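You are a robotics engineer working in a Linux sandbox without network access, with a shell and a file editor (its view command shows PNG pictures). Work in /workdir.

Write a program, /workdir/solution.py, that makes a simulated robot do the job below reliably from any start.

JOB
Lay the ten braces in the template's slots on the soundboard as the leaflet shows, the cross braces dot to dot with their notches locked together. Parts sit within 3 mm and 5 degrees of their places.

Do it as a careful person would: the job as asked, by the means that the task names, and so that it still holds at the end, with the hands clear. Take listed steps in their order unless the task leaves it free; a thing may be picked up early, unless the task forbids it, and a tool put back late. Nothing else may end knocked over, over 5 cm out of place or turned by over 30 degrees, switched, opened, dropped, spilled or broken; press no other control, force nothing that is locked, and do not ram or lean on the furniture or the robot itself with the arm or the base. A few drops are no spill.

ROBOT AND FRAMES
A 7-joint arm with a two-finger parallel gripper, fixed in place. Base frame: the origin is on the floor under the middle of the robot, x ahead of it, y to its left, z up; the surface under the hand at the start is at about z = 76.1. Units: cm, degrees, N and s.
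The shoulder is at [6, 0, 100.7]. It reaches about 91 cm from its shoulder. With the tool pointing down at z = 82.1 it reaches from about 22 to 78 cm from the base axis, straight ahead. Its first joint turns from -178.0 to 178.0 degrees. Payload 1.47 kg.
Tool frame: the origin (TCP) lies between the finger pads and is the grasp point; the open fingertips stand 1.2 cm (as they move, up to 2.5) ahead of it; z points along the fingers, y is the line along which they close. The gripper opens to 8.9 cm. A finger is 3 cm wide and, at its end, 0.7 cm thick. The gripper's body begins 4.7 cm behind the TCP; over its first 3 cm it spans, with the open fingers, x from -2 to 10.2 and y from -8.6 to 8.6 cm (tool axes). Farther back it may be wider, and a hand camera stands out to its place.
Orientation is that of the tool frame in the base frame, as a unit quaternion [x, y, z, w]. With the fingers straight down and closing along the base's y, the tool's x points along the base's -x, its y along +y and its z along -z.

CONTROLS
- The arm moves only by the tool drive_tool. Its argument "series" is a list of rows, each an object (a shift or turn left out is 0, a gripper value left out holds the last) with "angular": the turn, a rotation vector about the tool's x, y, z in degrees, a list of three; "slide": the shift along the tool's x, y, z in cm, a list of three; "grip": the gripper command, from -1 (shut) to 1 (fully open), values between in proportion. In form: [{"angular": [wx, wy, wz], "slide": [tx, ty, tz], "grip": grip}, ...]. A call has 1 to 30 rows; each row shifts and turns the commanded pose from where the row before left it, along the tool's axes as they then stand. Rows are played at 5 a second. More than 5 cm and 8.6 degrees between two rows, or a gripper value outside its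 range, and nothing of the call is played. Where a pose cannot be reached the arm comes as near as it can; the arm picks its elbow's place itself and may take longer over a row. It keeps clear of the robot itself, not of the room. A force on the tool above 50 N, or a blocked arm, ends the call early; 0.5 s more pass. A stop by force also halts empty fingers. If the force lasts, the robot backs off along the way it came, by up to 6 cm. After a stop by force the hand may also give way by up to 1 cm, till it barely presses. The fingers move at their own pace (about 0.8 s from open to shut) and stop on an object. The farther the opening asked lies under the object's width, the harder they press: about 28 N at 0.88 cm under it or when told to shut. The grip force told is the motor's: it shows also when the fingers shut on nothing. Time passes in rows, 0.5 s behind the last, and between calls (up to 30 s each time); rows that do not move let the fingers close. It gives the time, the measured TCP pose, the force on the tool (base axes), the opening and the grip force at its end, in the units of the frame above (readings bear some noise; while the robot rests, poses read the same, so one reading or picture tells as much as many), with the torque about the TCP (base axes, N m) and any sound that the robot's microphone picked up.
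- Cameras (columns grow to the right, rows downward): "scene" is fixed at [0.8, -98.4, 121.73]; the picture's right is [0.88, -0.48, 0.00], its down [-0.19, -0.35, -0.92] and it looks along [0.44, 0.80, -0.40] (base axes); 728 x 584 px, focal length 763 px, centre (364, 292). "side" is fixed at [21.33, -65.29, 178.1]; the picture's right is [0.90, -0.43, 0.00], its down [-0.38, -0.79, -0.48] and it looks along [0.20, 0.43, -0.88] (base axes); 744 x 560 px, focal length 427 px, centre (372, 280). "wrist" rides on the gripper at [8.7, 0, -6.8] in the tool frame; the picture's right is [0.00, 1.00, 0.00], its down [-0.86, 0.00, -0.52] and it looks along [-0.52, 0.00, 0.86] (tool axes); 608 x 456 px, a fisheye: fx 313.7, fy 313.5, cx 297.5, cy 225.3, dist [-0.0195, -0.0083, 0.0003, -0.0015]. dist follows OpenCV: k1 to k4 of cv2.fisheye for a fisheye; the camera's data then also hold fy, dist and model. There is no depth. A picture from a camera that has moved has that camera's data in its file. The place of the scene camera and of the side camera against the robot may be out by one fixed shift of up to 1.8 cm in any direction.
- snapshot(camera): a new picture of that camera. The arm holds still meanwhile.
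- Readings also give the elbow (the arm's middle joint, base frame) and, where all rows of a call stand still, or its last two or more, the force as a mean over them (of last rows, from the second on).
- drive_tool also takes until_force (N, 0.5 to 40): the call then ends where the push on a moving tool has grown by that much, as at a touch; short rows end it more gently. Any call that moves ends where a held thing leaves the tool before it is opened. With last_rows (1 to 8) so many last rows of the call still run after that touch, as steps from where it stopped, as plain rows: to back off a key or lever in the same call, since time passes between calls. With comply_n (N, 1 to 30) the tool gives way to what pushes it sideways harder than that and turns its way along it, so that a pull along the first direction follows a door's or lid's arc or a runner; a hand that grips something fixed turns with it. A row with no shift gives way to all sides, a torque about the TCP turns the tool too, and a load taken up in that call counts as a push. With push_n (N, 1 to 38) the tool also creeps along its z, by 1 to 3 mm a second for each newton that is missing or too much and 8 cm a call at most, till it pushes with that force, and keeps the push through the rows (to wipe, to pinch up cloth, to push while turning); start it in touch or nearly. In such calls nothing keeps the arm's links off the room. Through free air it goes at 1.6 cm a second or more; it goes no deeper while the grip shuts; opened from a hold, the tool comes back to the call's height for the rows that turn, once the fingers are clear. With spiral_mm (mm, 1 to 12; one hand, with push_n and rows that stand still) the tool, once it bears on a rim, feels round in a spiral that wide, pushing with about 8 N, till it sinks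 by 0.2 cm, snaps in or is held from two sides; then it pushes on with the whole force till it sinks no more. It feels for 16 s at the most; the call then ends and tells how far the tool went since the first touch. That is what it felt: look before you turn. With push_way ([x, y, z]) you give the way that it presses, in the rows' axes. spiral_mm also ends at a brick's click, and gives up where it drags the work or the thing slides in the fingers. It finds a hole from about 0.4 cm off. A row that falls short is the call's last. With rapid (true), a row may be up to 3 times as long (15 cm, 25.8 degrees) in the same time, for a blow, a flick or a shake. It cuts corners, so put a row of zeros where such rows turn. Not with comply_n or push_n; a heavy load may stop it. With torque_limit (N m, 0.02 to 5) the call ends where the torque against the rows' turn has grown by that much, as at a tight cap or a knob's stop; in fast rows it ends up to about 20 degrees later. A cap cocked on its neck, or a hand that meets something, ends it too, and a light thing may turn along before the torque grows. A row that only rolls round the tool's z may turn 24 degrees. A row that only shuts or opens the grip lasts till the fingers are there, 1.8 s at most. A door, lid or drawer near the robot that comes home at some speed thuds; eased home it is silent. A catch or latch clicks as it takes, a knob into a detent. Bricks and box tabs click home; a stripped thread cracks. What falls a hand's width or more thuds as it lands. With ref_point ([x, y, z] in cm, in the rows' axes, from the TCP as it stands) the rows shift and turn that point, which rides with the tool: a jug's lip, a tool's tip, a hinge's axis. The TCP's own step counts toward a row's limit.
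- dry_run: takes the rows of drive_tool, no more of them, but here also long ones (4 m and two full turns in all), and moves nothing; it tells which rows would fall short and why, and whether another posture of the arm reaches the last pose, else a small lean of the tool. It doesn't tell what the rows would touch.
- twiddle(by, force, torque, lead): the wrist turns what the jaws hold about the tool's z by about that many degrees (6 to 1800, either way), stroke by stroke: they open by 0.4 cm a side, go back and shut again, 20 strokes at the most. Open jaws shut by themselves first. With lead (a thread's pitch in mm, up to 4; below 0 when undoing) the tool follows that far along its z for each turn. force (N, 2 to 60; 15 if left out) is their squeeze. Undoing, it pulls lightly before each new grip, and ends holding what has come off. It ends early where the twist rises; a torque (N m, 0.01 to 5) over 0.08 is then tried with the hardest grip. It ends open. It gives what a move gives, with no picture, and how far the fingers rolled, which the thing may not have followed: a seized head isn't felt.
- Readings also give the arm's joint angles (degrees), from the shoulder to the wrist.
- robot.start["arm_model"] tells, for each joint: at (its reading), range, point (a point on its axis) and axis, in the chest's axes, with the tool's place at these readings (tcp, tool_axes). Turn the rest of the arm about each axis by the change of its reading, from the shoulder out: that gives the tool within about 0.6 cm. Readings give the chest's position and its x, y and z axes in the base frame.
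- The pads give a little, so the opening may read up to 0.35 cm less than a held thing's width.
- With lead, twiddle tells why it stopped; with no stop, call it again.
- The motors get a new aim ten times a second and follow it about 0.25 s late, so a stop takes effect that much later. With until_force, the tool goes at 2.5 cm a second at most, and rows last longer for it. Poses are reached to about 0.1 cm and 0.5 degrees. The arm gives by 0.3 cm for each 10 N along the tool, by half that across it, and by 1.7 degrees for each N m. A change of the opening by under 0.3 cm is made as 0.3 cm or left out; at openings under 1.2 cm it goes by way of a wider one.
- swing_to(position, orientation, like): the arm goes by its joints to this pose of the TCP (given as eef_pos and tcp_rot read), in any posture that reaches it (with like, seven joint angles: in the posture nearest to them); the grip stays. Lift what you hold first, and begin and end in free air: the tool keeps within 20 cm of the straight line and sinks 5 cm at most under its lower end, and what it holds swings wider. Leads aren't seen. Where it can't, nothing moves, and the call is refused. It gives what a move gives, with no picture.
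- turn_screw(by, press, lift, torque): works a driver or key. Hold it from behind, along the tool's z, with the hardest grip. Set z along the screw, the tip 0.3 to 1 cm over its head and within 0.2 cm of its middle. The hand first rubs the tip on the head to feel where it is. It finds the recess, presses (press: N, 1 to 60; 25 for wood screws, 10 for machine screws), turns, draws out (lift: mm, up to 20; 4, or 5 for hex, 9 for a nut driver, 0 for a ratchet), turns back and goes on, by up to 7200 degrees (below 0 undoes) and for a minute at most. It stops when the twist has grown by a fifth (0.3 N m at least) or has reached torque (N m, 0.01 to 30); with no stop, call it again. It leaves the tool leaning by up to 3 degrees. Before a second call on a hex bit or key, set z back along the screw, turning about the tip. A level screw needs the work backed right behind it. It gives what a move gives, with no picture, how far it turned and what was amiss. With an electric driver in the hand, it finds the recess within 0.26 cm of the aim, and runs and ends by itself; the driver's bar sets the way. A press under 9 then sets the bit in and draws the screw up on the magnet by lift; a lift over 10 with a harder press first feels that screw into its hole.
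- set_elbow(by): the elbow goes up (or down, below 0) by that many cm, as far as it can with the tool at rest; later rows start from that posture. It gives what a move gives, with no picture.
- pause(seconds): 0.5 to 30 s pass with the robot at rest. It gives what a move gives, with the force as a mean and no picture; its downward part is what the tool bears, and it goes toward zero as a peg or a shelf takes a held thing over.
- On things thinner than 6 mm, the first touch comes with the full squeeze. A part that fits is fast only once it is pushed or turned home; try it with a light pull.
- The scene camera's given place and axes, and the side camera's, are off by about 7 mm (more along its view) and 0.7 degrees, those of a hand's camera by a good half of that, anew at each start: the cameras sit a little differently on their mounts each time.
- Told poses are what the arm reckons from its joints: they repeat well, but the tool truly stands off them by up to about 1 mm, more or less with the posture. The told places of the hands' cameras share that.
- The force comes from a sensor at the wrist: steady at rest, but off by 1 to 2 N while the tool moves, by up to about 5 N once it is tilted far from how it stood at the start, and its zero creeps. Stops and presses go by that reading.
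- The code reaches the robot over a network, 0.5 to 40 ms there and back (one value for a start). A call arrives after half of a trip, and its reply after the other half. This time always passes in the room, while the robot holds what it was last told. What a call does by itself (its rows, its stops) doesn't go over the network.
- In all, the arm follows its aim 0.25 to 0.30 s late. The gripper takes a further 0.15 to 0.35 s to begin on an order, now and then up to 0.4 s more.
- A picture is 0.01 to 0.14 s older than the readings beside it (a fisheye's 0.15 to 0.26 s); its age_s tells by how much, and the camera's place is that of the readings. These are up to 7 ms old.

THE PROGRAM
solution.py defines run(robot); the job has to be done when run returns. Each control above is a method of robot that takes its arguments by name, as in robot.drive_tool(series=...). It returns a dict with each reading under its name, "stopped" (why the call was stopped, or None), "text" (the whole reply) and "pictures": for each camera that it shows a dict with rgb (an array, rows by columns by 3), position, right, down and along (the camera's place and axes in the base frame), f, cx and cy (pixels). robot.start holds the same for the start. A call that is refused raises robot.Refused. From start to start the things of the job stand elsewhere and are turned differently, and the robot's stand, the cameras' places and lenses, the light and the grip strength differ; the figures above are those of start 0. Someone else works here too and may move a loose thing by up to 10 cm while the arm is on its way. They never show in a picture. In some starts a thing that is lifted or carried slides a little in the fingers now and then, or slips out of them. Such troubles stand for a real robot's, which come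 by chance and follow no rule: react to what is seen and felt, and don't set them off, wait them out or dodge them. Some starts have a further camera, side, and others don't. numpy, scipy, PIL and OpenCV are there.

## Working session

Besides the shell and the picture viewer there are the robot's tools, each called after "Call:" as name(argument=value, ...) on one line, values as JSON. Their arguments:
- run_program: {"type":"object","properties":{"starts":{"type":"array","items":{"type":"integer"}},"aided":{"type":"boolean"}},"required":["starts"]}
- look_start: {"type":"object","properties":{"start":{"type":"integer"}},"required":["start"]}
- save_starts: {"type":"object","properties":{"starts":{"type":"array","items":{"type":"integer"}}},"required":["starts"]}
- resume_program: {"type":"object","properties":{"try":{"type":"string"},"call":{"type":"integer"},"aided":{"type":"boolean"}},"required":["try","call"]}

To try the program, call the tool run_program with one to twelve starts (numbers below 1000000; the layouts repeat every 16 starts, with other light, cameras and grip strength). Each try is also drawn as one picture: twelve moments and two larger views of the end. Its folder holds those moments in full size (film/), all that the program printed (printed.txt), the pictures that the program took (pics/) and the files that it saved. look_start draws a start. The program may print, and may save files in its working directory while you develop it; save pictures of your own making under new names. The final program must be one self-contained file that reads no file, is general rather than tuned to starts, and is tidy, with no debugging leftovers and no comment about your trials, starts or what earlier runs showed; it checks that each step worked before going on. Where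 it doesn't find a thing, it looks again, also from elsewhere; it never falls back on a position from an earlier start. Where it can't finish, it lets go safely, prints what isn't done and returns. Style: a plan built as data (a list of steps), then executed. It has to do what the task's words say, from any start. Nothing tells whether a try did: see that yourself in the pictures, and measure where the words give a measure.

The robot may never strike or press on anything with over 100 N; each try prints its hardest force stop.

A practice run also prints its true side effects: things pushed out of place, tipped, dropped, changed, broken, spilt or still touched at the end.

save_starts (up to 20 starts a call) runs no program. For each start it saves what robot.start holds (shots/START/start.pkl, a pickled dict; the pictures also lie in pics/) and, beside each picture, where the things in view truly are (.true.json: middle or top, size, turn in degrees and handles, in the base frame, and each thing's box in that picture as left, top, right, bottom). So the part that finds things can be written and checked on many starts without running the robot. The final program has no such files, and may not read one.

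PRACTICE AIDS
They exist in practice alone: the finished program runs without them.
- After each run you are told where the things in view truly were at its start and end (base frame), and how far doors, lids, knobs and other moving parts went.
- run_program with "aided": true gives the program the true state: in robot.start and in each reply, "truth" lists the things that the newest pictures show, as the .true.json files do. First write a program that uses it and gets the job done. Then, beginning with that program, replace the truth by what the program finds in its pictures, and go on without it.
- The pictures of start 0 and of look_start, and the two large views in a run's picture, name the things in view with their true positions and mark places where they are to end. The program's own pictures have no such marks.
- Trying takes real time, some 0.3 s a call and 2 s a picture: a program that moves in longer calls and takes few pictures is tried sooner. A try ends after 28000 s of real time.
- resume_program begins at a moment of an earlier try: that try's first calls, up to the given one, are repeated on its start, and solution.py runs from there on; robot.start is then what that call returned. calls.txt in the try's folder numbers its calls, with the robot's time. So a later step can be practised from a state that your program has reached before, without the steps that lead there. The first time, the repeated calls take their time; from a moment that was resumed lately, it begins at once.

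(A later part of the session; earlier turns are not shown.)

```bash
cd /workdir; sed -n 305,615p dev/parts/e_job.py
```

```text
            self.scan(self.lost_at, 36)
            self.lost_at = None
        x, y = (np.linspace(12 - half, half - 12, 1 + int(half / 13)) for half in self.room.half_size)
        places = sorted((apply(self.room.table, (*place, 0)) for place in product(x, y)),
                        key=lambda place: np.linalg.norm(place - near))
        places = [place for place in places if np.linalg.norm(place[:2] - self.arm.base) < 88]
        for _ in range(2 * len(places)):
            partial = [seen for seen in self.sightings if seen.cut and not seen.looked_at
                       and seen.length < kind.length + 1 and seen.dot in ("", kind.dot)]
            if any(seen.tries < 2 for seen in self.candidates(kind)) or not places:
                partial = [seen for seen in partial if seen.on_board]
                if not partial:
                    break
            if partial:
                self.inspect(min(partial, key=lambda seen: seen.distance(near)))
            else:
                self.scan(places.pop(0), 36)

    # ------------------------------------------------------------ taking a brace

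    def finger_room(self, grasp, own):
        """How much room the opened fingers have from the board and the other braces."""
        points = apply(grasp.tool, [(x, side * (grasp.gap / 2 + y), FINGER_TIP)
                                    for x, y, side in product((-1.5, -0.5, 0.5, 1.5), (0.2, 0.8), (1, -1))])
        others = [other for other in self.sightings if other is not own]
        lowest = points[:, 2].min() - self.board[2, 3]
        rooms = [np.inf]
        if lowest < -1.0:
            rooms.append(beyond_outline(apply(inverse(self.board), points)).min() - BASE_RIM)
        elif lowest < 1.2:
            others += [Sighting(pose, seated.length) for seated, pose in self.braces_on_board(self.board)]
        return min(rooms + [other.distance(points).min() - 0.5 for other in others])

    def plan_grasp(self, shape, brace, own=None, lean=None, tilts=TILTS):
        """The best grasp that the arm reaches clear of the room, or None."""
        farthest = shape.length / 2 - (shape.taper + 0.6 if shape.upright else 0.1)
        alongs = [along for along in (0, 0.6, 1.2, 2.2, 3, 4.5, 6, 7, 9, 12) if along <= farthest]
        alongs += [-along for along in alongs if along]
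        if shape is RED:
            alongs = [along for along in alongs if abs(along - NOTCH_AT) > 1.5]
        sides = [(brace, 0), (brace, 180) if shape.dot or lean else (brace @ level(0, 0, 0, 180), 0)]
        rolls = [roll for roll in tilts if abs(roll) <= 18] + ([lean] if lean else [])
        grasps = [grasp_at(shape, pose, along, turn, pitch, roll, lean)
                  for (pose, turn), along, pitch, roll in product(sides, alongs, tilts, rolls)
                  if np.hypot(pitch, roll) < 26]
        best = None
        for grasp in sorted(grasps, key=lambda grasp: grasp.cost):
            if best and grasp.cost >= best.cost:
                break
            postures = [self.arm.posture(grasp.tool)]
            if postures[0] is None:
                continue
            postures.append(self.arm.posture(backed_off(grasp.tool, 10)))
            if postures[1] is None:
                continue
            room = min(self.clearance(joints, grasp.gap) for joints in postures)
            fingers, twist = self.finger_room(grasp, own), abs(postures[0][6])
            missed = sum(np.linalg.norm(place - grasp.tool[:2, 3]) < 1 for place in self.missed_at)
            grasp.cost += (2 * max(0, 2 - room) + BLOCKED * (room < 0.3) + 6 * max(0, 0.6 - fingers)
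                           + 20 * (fingers < 0) + 0.05 * max(0, twist - 135) + 0.002 * twist + 3 * missed)
            if best is None or grasp.cost < best.cost:
                best = grasp
        return best if best and best.cost < BLOCKED else None

    def hook_at(self, point):
        """The least slanted pose that brings the near corner of the shut fingers to the point."""
        corner = rigid((-FINGER_HALF_WIDTH, 0, FINGER_TIP))
        for pitch in range(0, 46, 3):
            tool = rigid(point) @ tool_down(self.arm.bearing(point), pitch) @ inverse(corner)
            joints = self.arm.posture(tool)
            if joints is not None and self.clearance(joints, 0) > 1:
                return tool
        raise Trouble("the hand cannot get at it")

    def pull_nearer(self, sighting):
        """Reaches with shut fingers beyond a brace on the table and draws it toward the robot."""
        across = sighting.pose[:3, 1]
        inward = across * np.sign(across[:2] @ (self.arm.base - sighting.pose[:2, 3]))

        def free(by):
            points = sighting.line(9) + by * inward
            return (beyond_outline(apply(inverse(self.board), points)).min() > BASE_RIM + 3
                    and all(other.distance(points).min() > 2.5 for other in self.sightings if other is not sighting))

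        way = next((by for by in range(5, 12) if not free(by + 1)), 12)
        beyond = np.r_[sighting.pose[:2, 3], self.room.table[2, 3]] - 2.4 * inward
        over = self.hook_at(beyond + 2 * inward + (0, 0, 8))
        hooks = [self.hook_at(beyond + by * inward) for by in range(way + 3)]
        self.travel(over)
        self.arm.set_gap(0)
        if not self.move(raised(hooks[0], 2.2), step=0.5, force=5):
            self.move(raised(hooks[0], -0.6), step=0.1, force=TOUCH)
        height = self.arm.aim[2, 3] - hooks[0][2, 3] + 0.25
        trace("pull", way, height, inward, self.arm.joints)  # DEV
        self.move(raised(hooks[0], height))
        self.move(*(raised(hook, height) for hook in hooks[1:]), step=0.5, force=5)
        trace("pulled", offset(hooks[-1], self.arm.pose), self.arm.reading["ft_force"])  # DEV
        self.sightings.remove(sighting)
        self.lost_at = self.arm.pose[:3, 3]

    def approach(self, shape, pose, sighting, lean=None):
        """Brings the hand to 10 cm over the best grasp of the shape, which it gives."""
        grasp = self.plan_grasp(shape, pose, sighting, lean)
        if (grasp is None or grasp.cost > LAST_RESORT) and not sighting.on_board:
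            self.pull_nearer(sighting)
            raise Trouble("it was hard to get at, and has been drawn nearer")
        if grasp is None:
            raise Trouble("the hand cannot get at it")
        trace("grasp", round(grasp.cost, 2), grasp.good, offset(DOWN, grasp.in_hand), offset(grasp.tool @ grasp.in_hand, pose)[3:], self.arm.posture(grasp.tool))  # DEV
        change = np.abs(offset(self.arm.aim, backed_off(grasp.tool, 10)))
        if change[:3].max() > 3.5 or change[3:].max() > 15:
            self.travel(backed_off(grasp.tool, 10))
        return grasp

    def grip(self, shape, grasp):
        """Goes down to the grasp and shuts the fingers; tells whether they hold something."""
        if shape.upright:
            blocked = self.move(backed_off(grasp.tool, 2), grasp.tool, step=0.4, force=5)
        else:
            blocked = self.move(backed_off(grasp.tool, 2.2), step=0.5, force=5)
            if not blocked and self.move(backed_off(grasp.tool, -0.5), step=0.1, force=TOUCH) and grasp.rebound > 0.1:
                self.move(backed_off(self.arm.aim, grasp.rebound))
        if not blocked:
            self.arm.set_gap(0)
        trace("closed", blocked, self.arm.gap, offset(grasp.tool, self.arm.pose), self.arm.reading["ft_force"])  # DEV
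        if blocked or self.arm.gap < 0.45:
            self.missed_at.append(grasp.tool[:2, 3])
            self.move(backed_off(grasp.tool, 10))
            return False
        x, _, z = offset(grasp.tool, self.arm.pose)[:3]
        self.held, self.in_hand, self.marks = shape, inverse(rigid((x, 0, z))) @ grasp.in_hand, None
        return True

    def lift(self, sighting):
        self.sightings.remove(sighting)
        self.move(backed_off(self.arm.aim, 1), step=0.5)
        self.rise()

    def let_go(self, play=0.6):
        """Opens the fingers by so much and draws them off; a hand that is rolled far goes sideways."""
        self.held = None
        self.arm.set_gap(max(1.35, self.arm.gap + play))
        back = -self.arm.aim[:3, 2]
        self.move(rigid(1.8 * (back if back[2] > 0.85 else unit(back * (1, 1, 0.3)))) @ self.arm.aim, step=0.5)

    def note_marks(self, view):
        """Notes just how the part of the brace that sticks out of the fingers looks, while it is still on the table."""
        pose = view.tool @ self.in_hand
        edges = brace_edges(view, self.held, pose)
        edges = edges.only(apply(self.in_hand, edges.points)[:, 0] > FINGER_HALF_WIDTH)
        change, _ = fit_edges([(view, edges, lambda values: nudged(pose, values))],
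                              (0.2, 0.1, FIXED, FIXED, FIXED, 0.2), (5, 3, 2, 2))
        trace("held", change, shares_of(edges, _))  # DEV
        self.in_hand = nudged(self.in_hand, change) @ rigid((0 if self.held.dot else END_ALLOWANCE, 0, 0))
        self.marks = traced_edges(view, edges, view.tool @ self.in_hand)

    def still_in_place(self, view):
        """Whether the brace sits in the fingers as it was taken, or has at most sunk a little."""
        pose = view.tool @ self.in_hand
        for spread, reaches in (([FIXED] * 6, (2,)), ((0.04, 0.02, 0.3, FIXED, 1, 0.1), (6, 3, 2))):
            change, miss = fit_edges([(view, self.marks, lambda values: nudged(pose, values))], spread, reaches)
            trace("  same" if len(reaches) == 1 else "  slid", change, shares_of(self.marks, miss))  # DEV
            if min(shares_of(self.marks, miss).values(), default=0) > 0.5:
                return abs(change[0]) < 0.15 and abs(change[2]) < 0.35 and abs(change[4]) < 2.5
        return False

    def take(self, kind, sighting):
        """Picks up the sighted brace if it stands or lies on the table; tells whether it can be laid like this."""
        grasp = self.approach(kind, sighting.pose, sighting)
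        self.arm.set_gap(grasp.gap + 1.5)
        view = self.look()
        brace = identify(view, kind, sighting)
        loose = dict.fromkeys(step.kind for step in self.steps_left())
        others = [other for other in loose if other is not kind and sighting.misfit(other) < 1]
        if brace is None:
            sighting.kind = next((other for other in others if identify(view, other, sighting) is not None), None)
            return False
        shape, lean, sighting.pose = kind, None, brace
        if brace[2, 2] < 0.7:
            shape, way = kind.on_its_side(), np.sign(brace[2, 1])
            lean = way * lean_for(kind)
            sighting.pose = brace @ inverse(toppling(kind, way))
        sighting.length, sighting.cut = kind.length, False
        grasp = self.approach(shape, sighting.pose, sighting, lean)
        self.arm.set_gap(grasp.gap)
        if self.move(backed_off(grasp.tool, 6), backed_off(grasp.tool, 2.5)):
            raise Trouble("the hand did not get to it")
        again, shares = fit_on_table(self.look(), kind, brace, 0.2)
        if max(shares["side"], shares.get("taper", 0)) < 0.6:
            self.move(backed_off(grasp.tool, 10))
            return False
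        grasp.tool = again @ inverse(brace) @ grasp.tool
        if grasp.good and lean == 0:
            self.roll_upright(kind, again, grasp.tool)
            return False
        if not self.grip(shape, grasp):
            return False
        if shape.upright and abs(self.arm.gap - shape.width) > 0.12:
            sighting.kind = next((other for other in others if abs(self.arm.gap - other.width) < 0.1), None)
            self.let_go()
            return False
        if grasp.good and shape.upright:
            self.note_marks(self.look())
        self.lift(sighting)
        if grasp.good and not shape.upright and self.arm.gap > kind.height - 0.25:
            self.stand_up(kind, np.sign(grasp.tool[:3, 1] @ brace[:3, 2]))
        return grasp.good and shape.upright

    def take_fallen(self, kind, sighting):
        """Picks up a brace that rests on other things; two views tell how it runs."""
        seen = []
        for side in (8, -8):
            view = self.look_at(apply(sighting.pose, (0, side, 0)), 27)
            same = [new for new in (sight_braces(view, self.board, self.room, self.braces_on_board(self.board))
                                    if view else []) if new.overlaps(sighting, 3)]
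            if not same:
                return
            seen.append(max(same, key=lambda new: new.length))
        start, end = triangulated(*sorted(seen, key=lambda new: -new.length))
        x, y, z = unit(end - start)
        middle = (start + end) / 2
        middle[2] = max(middle[2] - 0.65, self.room.table[2, 3])
        pose = level(*middle, np.degrees(np.arctan2(y, x))) @ rigid(turn=(0, -np.degrees(np.arcsin(z)), 0))
        trace("fallen", start, end)  # DEV
        shape = kind.on_its_side()
        grasp = self.approach(shape, pose, sighting)
        self.arm.set_gap(grasp.gap)
        self.move(backed_off(grasp.tool, 4))
        if not self.grip(shape, grasp):
            return
        slot = self.slot_under(pose)
        if slot is not None and min(abs(self.arm.gap - size) for size in (kind.width, kind.height)) > 0.12:
            self.free_in_slot(kind, slot, sighting)
        else:
            self.lift(sighting)

    def slot_under(self, brace):
        """The pose of the slot along which the brace lies, or None."""
        slots = (self.board @ slot_pose(step) @ level(0, 0, 0, turn) for step, turn in product(PLAN, (0, 180)))
        return next((slot for slot in slots if np.all(np.abs(offset(slot, brace))[[0, 1, 5]] < (2, 0.8, 4))), None)

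    def free_in_slot(self, kind, slot, sighting):
        """Rights the held brace, which leans wedged in a slot, by pinching its ends from a little beyond upright."""
        beyond = -0.3 * np.sign(offset(slot, self.arm.pose)[1])
        self.let_go(1.4)
        end = replace(kind.on_its_side(), length=1, width=kind.height + 1.1)
        places = [slot @ rigid((way * (kind.length / 2 - 0.7 * kind.taper), beyond, SLOT_DEPTH)) for way in (1, -1)]
        for place in 3 * [place for place in places if self.plan_grasp(end, place, sighting)]:
            grasp = self.approach(end, place, sighting)
            self.arm.set_gap(grasp.gap)
            self.move(backed_off(grasp.tool, 4))
            if self.grip(end, grasp):
                upright = self.arm.gap < kind.width + 0.1
                self.move(rigid(-beyond * slot[:3, 1]) @ self.arm.aim, step=0.2)
                self.let_go(1.4)
                if upright:
                    break

    def way_to_roll(self, rolls):
        """Postures in which the hand takes these rolls at one free place, low over the table if that can be."""
        middle, height = self.arm.bearing(self.board[:, 3]), self.room.table[2, 3] + 22
        spots = [np.r_[self.arm.base + radius * direction(middle + aside), height]
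                 for radius, aside in product((44, 50), range(-50, 51, 10))]

        def cost(spot):
            over_board = beyond_outline(apply(inverse(self.board), spot)) < 7
            near_edge = self.room.edge_distances(spot).min() < 10
            return np.linalg.norm(spot - self.arm.pose[:3, 3]) + 100 * (over_board or near_edge)

        for spot in sorted(spots, key=cost):
            way = [self.arm.posture(rigid(spot) @ tool_down(self.arm.bearing(spot), 0, roll)) for roll in rolls]
            if all(joints is not None for joints in way) and self.least_margin(way) >= 2:
                return way
        raise Trouble("there is no room to turn it over")

    def stand_up(self, kind, top_side):
        """Turns upright a brace that is held aslant by its foot and its top.

        The hand rolls till it points a little upward, with the foot on the lower finger. When the
        fingers open for a moment, the brace tips over onto that finger, and they shut on its sides.
        """
        way = self.way_to_roll(-top_side * np.array([0, 30, 60, 85, 90 + SLOPE]))
        self.travel(self.arm.forward(way[0])[0])
        for joints in way[1:]:
            self.carry(joints)
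        self.settle()
        trace("up", self.arm.gap, np.degrees(np.arcsin(self.arm.pose[2, :3])), self.arm.joints)  # DEV
        self.look()  # DEV
        for rows in (1, 2, 2):
            self.arm.loosen(np.hypot(kind.width, kind.height) + 0.35, rows)
            if self.arm.gap < kind.width + 0.15:
                self.in_hand = self.in_hand @ rigid((0, 0, kind.width))
                break
        trace("turned", rows, self.arm.gap)  # DEV
        self.look()  # DEV
        for joints in way[-2::-1]:
            self.carry(joints)

    def roll_upright(self, kind, brace, tool):
        """Presses one fingertip on the lying brace and draws it along an arc, over the edge of its foot."""
        to_top, up = brace[:3, 2], np.array([0, 0, 1])
        self.arm.set_gap(kind.height + 0.5)
        fingertips = brace[:3, 3] + (0.4 + self.arm.gap / 2) * to_top + kind.width / 2 * up
        tool = raised(rigid(fingertips - tool[:3, 3]) @ tool, FINGER_TIP)
        if not self.move(raised(tool, 0.7), step=0.5, force=5):
            self.move(raised(tool, -0.5), step=0.06, force=TOUCH)
            arc = [(0, -0.2), (-0.6, -0.2), (-1.5, -0.9), (-1.9, 0.6)]
            self.move(*(rigid(across * to_top + rise * up) @ self.arm.aim for across, rise in arc), step=0.1, force=12)
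        trace("rolled", offset(tool, self.arm.pose))  # DEV
        self.move(backed_off(self.arm.aim, 10))
```

```bash
cd /workdir; cat dev/parts/c_room.py
```

```text
# ---------------------------------------------------------------- finding things

GREEN = 0.08
SIGHT_HEIGHT = 1.1


def ground_grid(middle, reach, cell, z):
    span = np.arange(-reach, reach + cell / 2, cell)
    x, y = np.meshgrid(middle[0] + span, middle[1] + span)
    return np.stack([x, y, np.full_like(x, z)], -1)


def best_place(grid, maps, pattern, reach, turns):
    """Where and how turned a pattern best matches maps of the grid; gives (score, pose)."""
    local = ground_grid((0, 0), reach, grid[0, 1, 0] - grid[0, 0, 0], 0)
    best = (-np.inf, None)
    for turn in turns:
        kernels = pattern(apply(level(0, 0, 0, -turn), local))
        score = sum(cv2.filter2D(values.astype(np.float32), -1, kernel.astype(np.float32),
                                 borderType=cv2.BORDER_CONSTANT) for values, kernel in zip(maps, kernels))
        cell = np.unravel_index(np.argmax(score), score.shape)
        if score[cell] > best[0]:
            best = (score[cell], level(*grid[cell], turn))
    return best


def contrast(inside, outside):
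    return inside / inside.sum() - outside / outside.sum()


def rough_board(views):
    """The board's pose to about a centimetre, or None."""
    grid = ground_grid((0, 0), 85, 0.5, USUAL_TOP - 0.3)
    solid, warm, count = np.zeros((3, *grid.shape[:2]))
    for view in views:
        seen = view.sees(grid)
        red, _, blue = np.moveaxis(view.sample(cv2.GaussianBlur(view.rgb, (0, 0), 1.0), grid), -1, 0)
        solid += seen * np.where(view.sample(view.greenness(), grid) > GREEN, -0.5, 0.5)
        warm += seen * np.clip(3 * (red - blue) / (red + blue + 10), 0, 1)
        count += seen

    def pattern(points):
        out = beyond_outline(points)
        hole = np.hypot(points[..., 0] - HOLE[0], points[..., 1]) < HOLE[2]
        dark = (out < -0.5) & ~hole
        return (contrast(out < SOUNDBOARD_RIM, (out > BASE_RIM) & (out < BASE_RIM + 2.5)),
                contrast((out > 0) & (out < SOUNDBOARD_RIM), dark) + 0.5 * contrast(hole, dark))

    maps = [solid / np.maximum(count, 1), warm / np.maximum(count, 1)]
    _, pose = best_place(grid, maps, pattern, 28, range(0, 360, 6))
    score, pose = best_place(grid, maps, pattern, 28, heading(pose) + np.arange(-4, 5))
    return raised(pose, 0.3) if score > 0.7 else None


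def fit_board(views, board, mount_error):
    """The board's pose and the wrist camera's mounting error that explain all views together.

    Also gives the share of the template's edges that were found in the worst view.
    """
    def track(index, view):
        def place(values):
            camera = nudged(nudged(view.told, mount_error + values[4:10]), values[10 + 6 * index:16 + 6 * index])
            return view.pose @ inverse(camera) @ board @ level(*values[:4])
        return view, visible_template(view, board), place

    tracks = [track(index, view) for index, view in enumerate(views)]
    slack = [0.03] * 3 + [0.06] * 3
    values, miss = fit_edges(tracks, [2, 2, 1, 4] + [0.5] * 6 + slack * len(views), (14, 9, 5, 3, 2, 1.5))
    shares = np.split(miss < 1, np.cumsum([len(edges.points) for _, edges, _ in tracks])[:-1])
    return board @ level(*values[:4]), mount_error + values[4:10], min(share.mean() for share in shares)


@dataclass
class Room:
    """The table, the walls round it and the leaflet, whose frame has y pointing backward."""
    table: np.ndarray
    half_size: np.ndarray
    open_side: int
    leaflet: np.ndarray = None

    def edge_distances(self, points):
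        local = apply(inverse(self.table), points)[..., :2]
        return np.concatenate([self.half_size - local, self.half_size + local], -1)

    def room_around(self, points):
        """How far points are from the walls and the leaflet."""
        room = np.delete(self.edge_distances(points), self.open_side, -1).min(-1)
        if self.leaflet is None:
            return room
        x, y, z = np.moveaxis(apply(inverse(self.leaflet), points), -1, 0)
        cos, sin = direction(LEAFLET_LEAN)
        beside = np.abs(x) - LEAFLET_WIDTH / 2
        before = np.maximum(z * sin - y * cos, z - LEAFLET_HEIGHT)
        outside = np.hypot(np.maximum(beside, 0), np.maximum(before, 0))
        return np.minimum(room, outside + np.minimum(np.maximum(beside, before), 0))

    def behind_leaflet(self, eye, points):
        if self.leaflet is None:
            return np.zeros(points.shape[:-1], bool)
        eye, points = apply(inverse(self.leaflet), eye), apply(inverse(self.leaflet), points)
        hidden = np.zeros(points.shape[:-1], bool)
        for z in np.linspace(0, LEAFLET_HEIGHT, 14):
            at = ray_at(eye, points, z)
            front = z * np.tan(np.radians(LEAFLET_LEAN)) - 1
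            hidden |= ((z < eye[2]) & (np.abs(at[..., 0]) < LEAFLET_WIDTH / 2 + 1 + 0.08 * z)
                       & (at[..., 1] > front) & (at[..., 1] < LEAFLET_DEPTH + 1))
        return hidden


def map_room(views, board):
    """Finds the table by its green, and the leaflet as the patch on it where no green is seen."""
    z = board[2, 3] - BOARD_HEIGHT
    grid = ground_grid(board[:2, 3], 90, 0.4, z)
    green, seen = np.zeros((2, *grid.shape[:2]), bool)
    for view in views:
        visible = view.sees(grid) & (unit(view.pose[:3, 3] - grid)[..., 2] > 0.35)
        green |= visible & (view.sample(view.greenness(), grid) > GREEN)
        seen |= visible
    green = cv2.morphologyEx(green.astype(np.uint8), cv2.MORPH_OPEN, np.ones((3, 3))) > 0
    on_board = beyond_outline(apply(inverse(board), grid)) < BASE_RIM + 0.5
    _, labels = cv2.connectedComponents((green | on_board).astype(np.uint8))
    table_top = labels == labels[len(labels) // 2, len(labels) // 2]
    middle, size, turn = cv2.minAreaRect(grid[table_top & green][:, :2].astype(np.float32))
    room = Room(level(*middle, z, turn), np.array(size) / 2, 0)
    room.open_side = int(np.argmin(room.edge_distances(np.zeros(3))))

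    def pattern(points):
        x, y = np.abs(points[..., 0]) - LEAFLET_WIDTH / 2, points[..., 1]
        inside = (x < 0) & (y > 0) & (y < 6)
        return [contrast(inside & (y < 2), (x < 0) & (y < 0) & (y > -2))
                + contrast(inside & (x > -2), (x > 0) & (x < 2) & (y > 0) & (y < 6)),
                inside / inside.sum()]

    known = seen & ~on_board & (room.edge_distances(grid).min(-1) > 1)
    covered = np.where(green, -0.5, 0.5) * known
    facing = np.degrees(np.arctan2(board[1, 3], board[0, 3])) - 90
    _, pose = best_place(grid, [covered, covered], pattern, 24, facing + np.arange(-75, 76, 5))
    score, pose = best_place(grid, [covered, covered], pattern, 24, heading(pose) + np.arange(-3, 4))
    room.leaflet = pose if score > 1.2 else None
    return room


@dataclass(eq=False)
class Sighting:
    """A loose brace as a picture from eye showed it.

    cut tells that part of it may have been hidden, placed that the robot itself put it there.
    """
    pose: np.ndarray
    length: float
    dot: str = ""
    cut: bool = False
    on_board: bool = False
    eye: np.ndarray = None
    quality: float = 1.0
    looked_at: bool = False
    placed: bool = False
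    kind: Kind = None
    tries: int = 0

    def line(self, count=2, share=1.0):
        """Points along the brace, at the height at which it was sighted."""
        return apply(raised(self.pose, SIGHT_HEIGHT), spine(share * self.length, count))

    def distance(self, points):
        local = apply(inverse(self.pose), points)
        return np.hypot(np.maximum(np.abs(local[..., 0]) - self.length / 2, 0), local[..., 1])

    def overlaps(self, other, within):
        return min(self.distance(other.line(3, 0.6)).max(), other.distance(self.line(3, 0.6)).max()) < within

    def misfit(self, kind):
        """How badly this fits the kind of brace; under 1 it is worth a try."""
        if self.kind not in (None, kind) or self.dot not in ("", kind.dot) or self.cut and not self.looked_at:
            return np.inf
        missing = kind.length - self.length
        if self.cut:
            return 0.7 + max(0.5 * missing / kind.length, -0.2 * missing)
        return abs(missing) / (1.2 + 0.04 * kind.length) + 0.3 * (self.dot != kind.dot)


def ray_at(eye, points, z):
    """Where the lines of sight to the points pass the height z."""
    return points + (eye - points) * ((z - points[..., 2]) / (eye[2] - points[..., 2]))[..., None]


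def backdrops(view, points, board, room, seated):
    """Which points the view shows against the bare table, against the bare board, and against its dark template."""
    eye, to_board = view.pose[:3, 3], inverse(board)
    visible = view.sees(points) & (unit(eye - points)[..., 2] > 0.6) & ~room.behind_leaflet(eye, points)
    table = visible.copy()
    for height in (0, 1, 2):
        at = ray_at(eye, points, room.table[2, 3] + height)
        table &= (beyond_outline(apply(to_board, at)) > BASE_RIM + 0.4) & (room.edge_distances(at).min(-1) > 1.2)
    on_board = visible & (beyond_outline(apply(to_board, ray_at(eye, points, board[2, 3] - 0.8))) < BASE_RIM - 0.4)
    at = ray_at(eye, points, board[2, 3])
    for kind, pose in seated:
        on_board[on_board] = ~hidden_by(view, at[on_board], kind, pose, 0.3)
    local = apply(to_board, at)
    x, y = local[..., 0], np.abs(local[..., 1])
    (near, narrow), (far, wide) = BRIDGE_PLATE[:2]
    plate = (x > near - 0.3) & (x < far + 0.3) & (y < np.interp(x, (near, far), (narrow, wide)) + 0.45)
    hole = np.hypot(x - HOLE[0], y) < HOLE[2] + 0.3
    return table, on_board, on_board & (beyond_outline(local) < -0.3) & ~hole & ~plate


def bridged(start, end, hidden):
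    """Whether a gap in a strip is short and lies all among the hidden places along it."""
    return end - start <= 10 and np.diff(np.r_[start, hidden[(hidden > start) & (hidden < end)], end]).max() <= 1.2


def strips(grid, mask, clear):
    """Splits a mask into straight strips, which may run on through places that are not clear.

    Gives the ends of each, its cells, and whether it ends at such a place.
    """
    cell, left = grid[0, 1, 0] - grid[0, 0, 0], mask.copy()
    while True:
        count, labels, sizes, _ = cv2.connectedComponentsWithStats(left.astype(np.uint8))
        if count < 2 or sizes[1:, 4].max() * cell ** 2 < 0.9:
            return
        blob = labels == 1 + np.argmax(sizes[1:, 4])
        points = grid[blob][:, :2]
        if np.linalg.eigvalsh(np.cov(points.T))[0] > 0.5:
            across = points @ direction(np.arange(0, 180, 2))
            counts = [np.bincount(((row - row.min()) / 0.2).astype(int), minlength=9) for row in across.T]
            votes = [np.convolve(row, np.bartlett(9), "same") for row in counts]
            best = int(np.argmax([row.max() for row in votes]))
            points = points[np.abs(across[:, best] - across[:, best].min() - 0.2 * np.argmax(votes[best]) - 0.1) < 1]
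        axis = np.linalg.eigh(np.cov(points.T))[1][:, 1]
        frame = level(*points.mean(0), grid[0, 0, 2], np.degrees(np.arctan2(axis[1], axis[0])))
        along, across, _ = np.moveaxis(apply(inverse(frame), grid), -1, 0)
        band = np.abs(across) < 1.1
        hidden = np.sort(along[~clear & (np.abs(across) < 0.45)])
        wood = np.sort(along[mask & band])
        breaks = [k for k in np.nonzero(np.diff(wood) > 1.2)[0] if not bridged(wood[k], wood[k + 1], hidden)]
        runs = np.split(wood, np.array(breaks, int) + 1)
        first, last = max(runs, key=lambda run: np.sum(blob & band & (along >= run[0]) & (along <= run[-1])))[[0, -1]]
        cells = mask & band & (along >= first) & (along <= last)
        cut = any(np.any(np.abs(hidden - end) < 0.5) for end in (first, last))
        if last - first > 1.5 and np.sum(cells & left) > 0.5 * np.sum(cells):
            yield apply(frame, [(first, 0, 0), (last, 0, 0)]), cells, cut
        left &= ~((np.abs(across) < 1.5) & (along > first - 0.5) & (along < last + 0.5))


def brace_colours(view, grid, table, board, template):
    """Which cells of the grid have the colour of a brace, and which that of either dot."""
    red, green, blue = np.moveaxis(view.sample(cv2.GaussianBlur(view.rgb, (0, 0), 0.6), grid), -1, 0)

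    def light_on(plain):
        plain = plain.astype(np.float32)
        return cv2.blur(green * plain, (61, 61)) / (cv2.blur(plain, (61, 61)) + 1e-4)

    light = light_on(table & (view.sample(view.greenness(), grid) > GREEN))
    dots = {"red": table & (red > 1.6 * green + 10), "blue": table & (blue > 1.15 * np.maximum(red, green) + 10)}
    wood = table & (red > 0.95 * green) & (red > 1.12 * blue) & (red > 1.05 * light) | dots["red"] | dots["blue"]
    if template.sum() > 200:
        warm = red > 1.15 * np.median(red[template] / (blue[template] + 1)) * blue
        paleness = green / (red + 1) / np.median(green[template] / (red[template] + 1))
        brightness = green / (light_on(template & ~warm) + 1)
        on_wood = board & warm & (paleness > 0.965) & (brightness > 2.2)
        wood |= template & warm & (paleness > 0.8) & (brightness > 1.35)
        wood |= cv2.morphologyEx(on_wood.astype(np.uint8), cv2.MORPH_OPEN, np.ones((3, 3))) > 0
    return wood, dots


def sight_braces(view, board, room, seated):
    """The loose braces that a view shows on the table and on the board."""
    eye, z = view.pose[:3, 3], room.table[2, 3]
    reach = 1.3 * (eye[2] - z)
    grid = ground_grid(eye, reach, reach / 300, z + SIGHT_HEIGHT)
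    over_table, over_board, over_template = backdrops(view, grid, board, room, seated)
    wood, dots = brace_colours(view, grid, over_table, over_board, over_template)
    sightings = []
    for ends, cells, cut in strips(grid, wood, over_table | over_board):
        on_board = bool(np.sum(cells & over_board) > 0.05 * np.sum(cells))
        dot = next((name for name, spot in dots.items() if np.sum(spot & cells) > 2), "")
        if dot and (grid[dots[dot] & cells].mean(0) - ends.mean(0)) @ (ends[1] - ends[0]) < 0:
            ends = ends[::-1]
        if on_board:
            ends = ray_at(eye, ends, board[2, 3] + SIGHT_HEIGHT)
        middle, span = ends.mean(0) - (0, 0, SIGHT_HEIGHT), ends[1] - ends[0]
        quality = (eye[2] - z) / np.linalg.norm(eye - middle) ** 2 * (0.1 if cut else 1)
        sightings.append(Sighting(level(*middle, np.degrees(np.arctan2(span[1], span[0]))), np.linalg.norm(span),
                                  dot, cut, on_board, eye, quality))
    return sightings


def triangulated(first, second):
    """The ends of a brace that was sighted from two sides."""
    start, end = second.line()
    normal = np.cross(start - second.eye, end - second.eye)
    rays = first.line() - first.eye
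    return first.eye + rays * ((second.eye - first.eye) @ normal / (rays @ normal))[:, None]


def shares_of(edges, miss, side_limit=1.0):
    """For each sort of edge, the share of its points that fit."""
    return {str(tag): float(np.mean(miss[edges.tags == tag] < (side_limit if tag == "side" else 1.5)))
            for tag in set(edges.tags)}


def fit_brace(view, kind, pose, spread, reaches):
    """Refines a brace's pose; also gives, for each sort of edge in view, the share that fits."""
    for stage in (reaches[:-1], reaches[-1:]):
        edges = brace_edges(view, kind, pose)
        if np.sum(edges.tags == "side") < 8:
            return pose, {"side": 0.0}
        change, miss = fit_edges([(view, edges, lambda values, start=pose: nudged(start, values))], spread, stage)
        pose = nudged(pose, change)
    return pose, shares_of(edges, miss, 1.0 if pose[2, 2] > 0.7 else 1.5)


def guesses_at(sighting, kind):
    """How a brace of this kind may lie or stand where it was sighted."""
    slack = (kind.length - sighting.length) / 2
    places = [sighting.pose @ rigid((shift, 0, 0)) for shift in ((0,) if -0.8 < slack < 0.4 else (slack, -slack))]
    return ([place @ toppling(kind, way) for place in places for way in (1, -1)]
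            + [place @ level(0, 0, 0, turn) for turn in ((0, 180) if kind.dot else (0,)) for place in places])


def fit_on_table(view, kind, guess, within):
    """Shifts and turns a standing or lying brace on the table, by about so many cm, till it fits the view."""
    spread = (within, within, FIXED, FIXED, FIXED, 5 * within)
    if guess[2, 2] < 0.7:
        spread = (within, FIXED, within, FIXED, 5 * within, FIXED)
    pose, shares = fit_brace(view, kind, guess, spread, (12, 7, 4, 2, 2))
    if guess[2, 2] > 0.7 or shares.get("taper", 0) > 0.3: trace("  identify", kind.name, guess[2, 2] > 0.7, pose[:3, 3], round(heading(pose), 2), shares)  # DEV
    return pose, shares


def end_misses(view, kind, pose):
    """For each of the brace's ends in view, by how many pixels the picture's edge misses it, up to 6."""
    edges = brace_edges(view, kind, pose).moved(pose)
    found, at, across = find_edges(view, edges, 6)
    miss = np.where(found, np.abs(np.sum((view.pixels(edges.points) - at) * across, 1)), 6)
    return [np.median(miss[edges.tags == tag]) for tag in ("front", "back") if tag in edges.tags]


def looks_upside_down(view, kind, pose):
    other = kind.upside_down()
    other_pose, _ = fit_on_table(view, other, pose, 1.0)
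    return sum(end_misses(view, other, other_pose)) + 1.6 < sum(end_misses(view, kind, pose))


def identify(view, kind, sighting):
    """The pose of the sighted brace if it is of this kind and stands on its foot or lies on its side, else None."""
    for guess in guesses_at(sighting, kind):
        pose, shares = fit_on_table(view, kind, guess, 1.0)
        standing = guess[2, 2] > 0.7
        shape_fits = shares.get("dot", 1) if standing else shares.get("taper", 0)
        if shares["side"] > 0.7 and shape_fits > 0.55:
            edges = brace_edges(view, kind, pose)
            found = find_edges(view, edges.moved(pose), 4)[0]
            ends = [max(shares[tag], found[edges.tags == tag].mean()) > 0.5
                    for tag in ("front", "back") if tag in shares]
            if all(ends) and (ends or "dot" in shares):
                return None if standing and kind is FINGER and looks_upside_down(view, kind, pose) else pose
    return None


def traced_edges(view, edges, pose):
    """Those of the edges that the view shows, each moved to just where it shows it."""
    found, at, across = find_edges(view, edges.moved(pose), 2.5)
    here, outward = (np.sum((view.pixels(apply(pose, edges.points + step * edges.normals)) - at) * across, 1)
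                     for step in (0, 0.01))
    return replace(edges, points=edges.points + (0.01 * here / (here - outward))[:, None] * edges.normals).only(found)
```

```bash
cd /workdir; cat dev/parts/d_arm.py; cat dev/x_roll2.py; cat dev/harness.py; cat dev/ed.py; cat dev/rep.sh
```

```text
# ---------------------------------------------------------------- the arm

STILL = [{}, {}]
FELL_SHORT = "it fell short"
DOWN = np.diag([1.0, -1, -1, 1])


class Trouble(Exception):
    """A step did not work out."""


def tool_down(turn=0.0, pitch=0.0, roll=0.0):
    """Fingers down, the camera's side toward turn; a pitch above 0 makes the camera look more steeply down."""
    return level(0, 0, 0, turn) @ DOWN @ rigid(turn=(0, pitch, 0)) @ rigid(turn=(roll, 0, 0))


def grip_for(gap):
    return float(np.clip(2 * gap / FULL_GAP - 1, -1, 1))


def hand_spheres(gap):
    """Spheres (x, y, z, radius) in the tool's frame that cover the hand."""
    knuckle = np.interp(gap, [0, FULL_GAP], [4.6, 7.0])
    pairs = [(0, gap / 2 + 0.2, 1.0, 1.7), (0, knuckle, -4.6, 2.0), (0, 3.0, -7.5, 3.4), (0, 2.6, -12, 3.9)]
    singles = [(9.4, 0, -8.0, 2.3), (6, 0, -10.5, 1.5), (-3.5, 0, -9.5, 3.0),
               (0, 0, -16, 4.8), (0, 0, -21, 4.9), (0, 0, -25, 5.0)]
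    return np.array(pairs + [(x, -y, z, radius) for x, y, z, radius in pairs] + singles)


class Arm:
    """Moves the arm and keeps its last readings and the pose it was last told to take."""

    def __init__(self, robot):
        self.robot, self.reading = robot, robot.start
        model, chest = robot.start["arm_model"], robot.start["chest position"]
        self.rest = np.array(model["at"])
        self.limits = np.array(model["range"])
        self.points = np.array(model["point"]) + chest
        self.axes = unit(np.array(model["axis"]))
        self.rest_tool = rigid(np.add(model["tcp"], chest),
                               Rotation.from_matrix(np.array(model["tool_axes"]).T).as_rotvec(degrees=True))
        self.base = self.points[0, :2]
        self.aim = self.pose

    @property
    def pose(self):
        return rigid(self.reading["eef_pos"], Rotation.from_quat(self.reading["tcp_rot"]).as_rotvec(degrees=True))

    @property
    def gap(self):
        return self.reading["finger_gap"]

    @property
    def joints(self):
        return np.array(self.reading["joint angles"])

    def bearing(self, point):
        return np.degrees(np.arctan2(point[1] - self.base[1], point[0] - self.base[0]))

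    def forward(self, joints):
        """The tool's pose, and a point on and the direction of each joint's axis."""
        link, points, axes = np.eye(4), [], []
        for point, axis, angle in zip(self.points, self.axes, joints - self.rest):
            points.append(apply(link, point))
            axes.append(link[:3, :3] @ axis)
            turn = rigid(turn=axis * angle)
            turn[:3, 3] = point - apply(turn, point)
            link = link @ turn
        return link @ self.rest_tool, np.array(points), np.array(axes)

    def posture(self, pose):
        """The joint angles, elbow up, that reach the pose with some room to spare, or None."""
        bearing = self.bearing(pose[:3, 3])
        joints = np.array([bearing, 15, 0, 110, 0, 55, wrapped(bearing - heading(pose))])
        free = [0, 1, 3, 4, 5, 6]
        for _ in range(25):
            tool, points, axes = self.forward(joints)
            miss = np.r_[pose[:3, 3] - tool[:3, 3], 30 * cv2.Rodrigues(pose[:3, :3] @ tool[:3, :3].T)[0].ravel()]
            if np.abs(miss).max() < 1e-3:
                joints[6] = wrapped(joints[6])
                inside = np.all((joints > self.limits[:, 0] + 3) & (joints < self.limits[:, 1] - 3))
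                easy = joints[3] > 32 and abs(joints[4]) < 100 and joints[5] > 12 and abs(joints[6]) < 169
                return joints if inside and easy else None
            jacobian = np.c_[np.cross(axes, tool[:3, 3] - points), 30 * axes][free].T
            step = np.degrees(np.linalg.solve(jacobian.T @ jacobian + 0.01 * np.eye(6), jacobian.T @ miss))
            joints[free] += step / max(1, np.abs(step).max() / 25)
        return None

    def spheres(self, joints, gap):
        """Spheres in the base frame that cover the hand and the forearm."""
        tool, points, _ = self.forward(joints)
        hand = hand_spheres(gap)
        forearm = np.linspace(points[3], points[5], 6) - (0, 0, 2)
        return np.r_[apply(tool, hand[:, :3]), forearm], np.r_[hand[:, 3], np.full(6, 7.0)]

    def note(self, reading):
        self.reading = reading
        return reading["stopped"]

    def swing(self, joints, pose=None):
        """Goes by the joints to their pose, or to one near it; gives why the move was stopped, if it was."""
        pose = self.forward(joints)[0] if pose is None else pose
        target = {"position": pose[:3, 3].tolist(),
                  "orientation": Rotation.from_matrix(pose[:3, :3]).as_quat().tolist()}
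        for posture in ({"like": joints.tolist()}, {}):
            try:
                stopped = self.note(self.robot.swing_to(**target, **posture))
            except self.robot.Refused:
                continue
            self.aim = self.pose if stopped else pose
            return stopped
        return self.move(pose)

    def move(self, *poses, step=2.0, force=None):
        """Goes along straight lines through the poses; gives why the move was stopped, if it was."""
        path = [self.aim]
        for pose in poses:
            start, change = path[-1], offset(path[-1], pose)
            count = int(max(np.linalg.norm(change[:3]) / step, np.linalg.norm(change[3:]) / 7)) + 1
            path += [nudged(start, change * (k + 1) / count) for k in range(count)]
        limit = {"until_force": force} if force else {}
        for first in range(0, len(path) - 1, 28):
            part = path[first:first + 29]
            changes = [offset(start, end) for start, end in zip(part, part[1:])]
            rows = [{"slide": change[:3].tolist(), "angular": change[3:].tolist()} for change in changes]
            stopped = self.note(self.robot.drive_tool(series=rows + STILL, **limit))
            self.aim = part[-1]
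            if stopped:
                way = unit(part[-1][:3, 3] - part[0][:3, 3])
                self.aim = rigid(way * (way @ (self.pose[:3, 3] - part[-1][:3, 3]))) @ part[-1]
            if np.any(np.abs(offset(self.aim, self.pose)) > (0.3, 0.3, 0.3, 1.2, 1.2, 1.2)):
                self.aim = self.pose
                return stopped or FELL_SHORT
            if stopped:
                return stopped
        return None

    def feel_for_opening(self, size):
        """Presses down lightly and feels round in a spiral of so many mm till the tool sinks.

        Then the place it got to becomes the aim, so that the arm is left without strain.
        """
        down = -self.aim[2, :3]
        self.note(self.robot.drive_tool(series=STILL, push_n=5, spiral_mm=size, push_way=down.tolist()))
        self.aim = rigid(self.pose[:3, 3] - self.aim[:3, 3]) @ self.aim
        return self.swing(self.joints, self.aim)

    def set_gap(self, gap):
        self.note(self.robot.drive_tool(series=[{"grip": grip_for(gap)}]))

    def loosen(self, gap, rows):
        """Opens the fingers for just so many rows; these move a hair, so that they don't wait for the fingers."""
        opening = [{"slide": [0.02, 0, 0], "grip": grip_for(gap)}] * rows
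        self.note(self.robot.drive_tool(series=opening + [{"slide": [-0.02 * rows, 0, 0], "grip": -1}] + 2 * STILL))

    def open_wide(self):
        if self.gap < FULL_GAP - 0.5:
            self.set_gap(FULL_GAP)



VARIANTS = [(0.33, 0.18, 0.55, 0.8, 0.58), (0.45, 0.18, 0.65, 0.85, 0.55), (0.33, 0.25, 0.55, 0.9, 0.7)]
_state = {"n": 0, "left": 0}
def _v(): return VARIANTS[_state["n"] % len(VARIANTS)]
def tilt_of(reading, at):
    T = [t for t in reading.get('truth', []) if 'tilt' in t and np.hypot(*(np.array(t['centre'][:2]) - at[:2])) < 2.5]
    return T and T[0]['tilt']
def lean_for(kind): return 0.01
_fit = fit_on_table
def fit_on_table(*a):
    r = _fit(*a); _state["brace"] = r[0]
    return r
_grip = Job.grip
def x_grip(self, shape, grasp):
    if shape.upright or not grasp.good:
        return _grip(self, shape, grasp)
    at, press, first, second, down = _v()
    w = shape.height
    brace = _state["brace"]; top = brace[:3, 2]
    self.arm.set_gap(shape.width + 0.5)
    gap = self.arm.gap
    tool = grasp.tool.copy()
    tool[:3, 3] = brace[:3, 3] + (at * w + gap / 2) * top + (0, 0, w / 2 + FINGER_TIP)
    self.move(raised(tool, 0.7), step=0.5, force=5)
    s = self.move(raised(tool, -0.5), step=0.06, force=TOUCH)
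    self.move(raised(self.arm.aim, -press), step=0.1)
    log = []
    def note(): log.append((tilt_of(self.arm.reading, brace[:3, 3]), self.arm.reading["ft_force"][2]))
    note()
    h = self.arm.pose[2, 3] - tool[2, 3]
    self.move(rigid(-first * w * top) @ self.arm.aim, step=0.07); note()
    self.move(rigid(-second * w * top - (0, 0, down * w)) @ self.arm.aim, step=0.07); note()
    self.move(rigid(-0.3 * top + (0, 0, 1.5)) @ self.arm.aim, step=0.2); note()
    self.move(backed_off(self.arm.aim, 9))
    trace("RESULT", shape.name[:8], _v(), round(h, 2), log)
    _state["n"] += 1
    _state["left"] -= 1
    for other in self.sightings: other.tries = 0
    if not _state["left"]:
        self.inspect(min(self.sightings, key=lambda s: s.distance(brace[:3, 3])))
        raise Trouble("next")
    return False
Job.grip = x_grip
_look = Job.look
def x_look(self):
    if self.arm.reading["time_s"] > 900: raise SystemExit
    return _look(self)
Job.look = x_look
def run(robot):
    job = Job(robot)
    job.survey(job.find_board())
    try:
        for kind in (SHORT_TONE, NARROW, FINGER, RED):
            _state["left"] = 3
            for k in range(4):
                try:
                    job.fetch(kind)
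                    job.set_down(kind, (42, -42)[k % 2]); job.rise(6)
                    job.inspect(job.sightings[-1])
                except Trouble as t:
                    if str(t) == "next": break
                    trace("TROUBLE", t); job.empty_hand(kind)
    except SystemExit: pass

# ---- development harness
import pickle as _pickle, sys as _sys, time as _time, traceback as _tb
np.set_printoptions(suppress=True, linewidth=250, precision=3)
_TRACE = open("trace.txt", "w")
def _fmt(a):
    if isinstance(a, dict): return "{" + " ".join(f"{k}:{v:.2f}" for k, v in sorted(a.items())) + "}"
    return str(a)
class _Rec:
    def __init__(s, robot):
        s._r = robot; s.start = robot.start; s.Refused = robot.Refused; s.log = [("start", {}, robot.start)]; s.pics = 0
    def __getattr__(s, name):
        def call(**k):
            try: r = getattr(s._r, name)(**k)
            except s.Refused as e:
                s.log.append((name, k, str(e))); trace("REFUSED", name, e); raise
            s.log.append((name, k, r))
            if name == "snapshot": s.pics += 1
            if r.get("stopped") and "as much as was asked" not in r["stopped"]: trace("STOPPED", name, r["stopped"])
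            for line in r.get("text", "").splitlines():
                if any(w in line for w in ("thud", "click", "sound", "heard", "short")): trace("TEXT", line)
            return r
        return call
_REC = None
def trace(*a):
    print(f"[{len(_REC.log) - 1}|{_REC.pics}]", *map(_fmt, a), file=_TRACE, flush=True)
_run = run
def run(robot):
    global _REC
    _REC = _Rec(robot); t0 = _time.time()
    try: _run(_REC)
    except Exception: trace(_tb.format_exc()); raise
    finally:
        trace("END real", round(_time.time() - t0), "cpu", round(_time.process_time()))
        _pickle.dump(_REC.log, open("log.pkl", "wb"))
def sub(f,a,b):
    s=open(f).read(); assert s.count(a)==1,(f,a,s.count(a)); open(f,'w').write(s.replace(a,b))
def between(f,a,b,new):
    s=open(f).read(); i=s.index(a); j=s.index(b,i+1) if b else len(s); open(f,'w').write(s[:i]+new+s[j:])
A,B,C,D,E=('/workdir/dev/parts/'+n+'.py' for n in ('a_base','b_view','c_room','d_arm','e_job'))
#!/bin/bash
# brief report of a batch
for d in /workdir/runs/$1_start*; do echo "--- $(basename $d) $(tail -1 $d/trace.txt)"; grep -E "TROUBLE|slid |thud|fallen|set down|turned|Error|STOPPED" $d/trace.txt | grep -v "push on\|until_force" | cut -c1-150 | head -${2:-12}; echo "blocked: $(grep DOWN $d/trace.txt | grep -E ' [1-9] \[' | awk '{print $3,$6=="["?$5:$5 $6}' | cut -c1-12 | tr '\n' ';')"; done
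```

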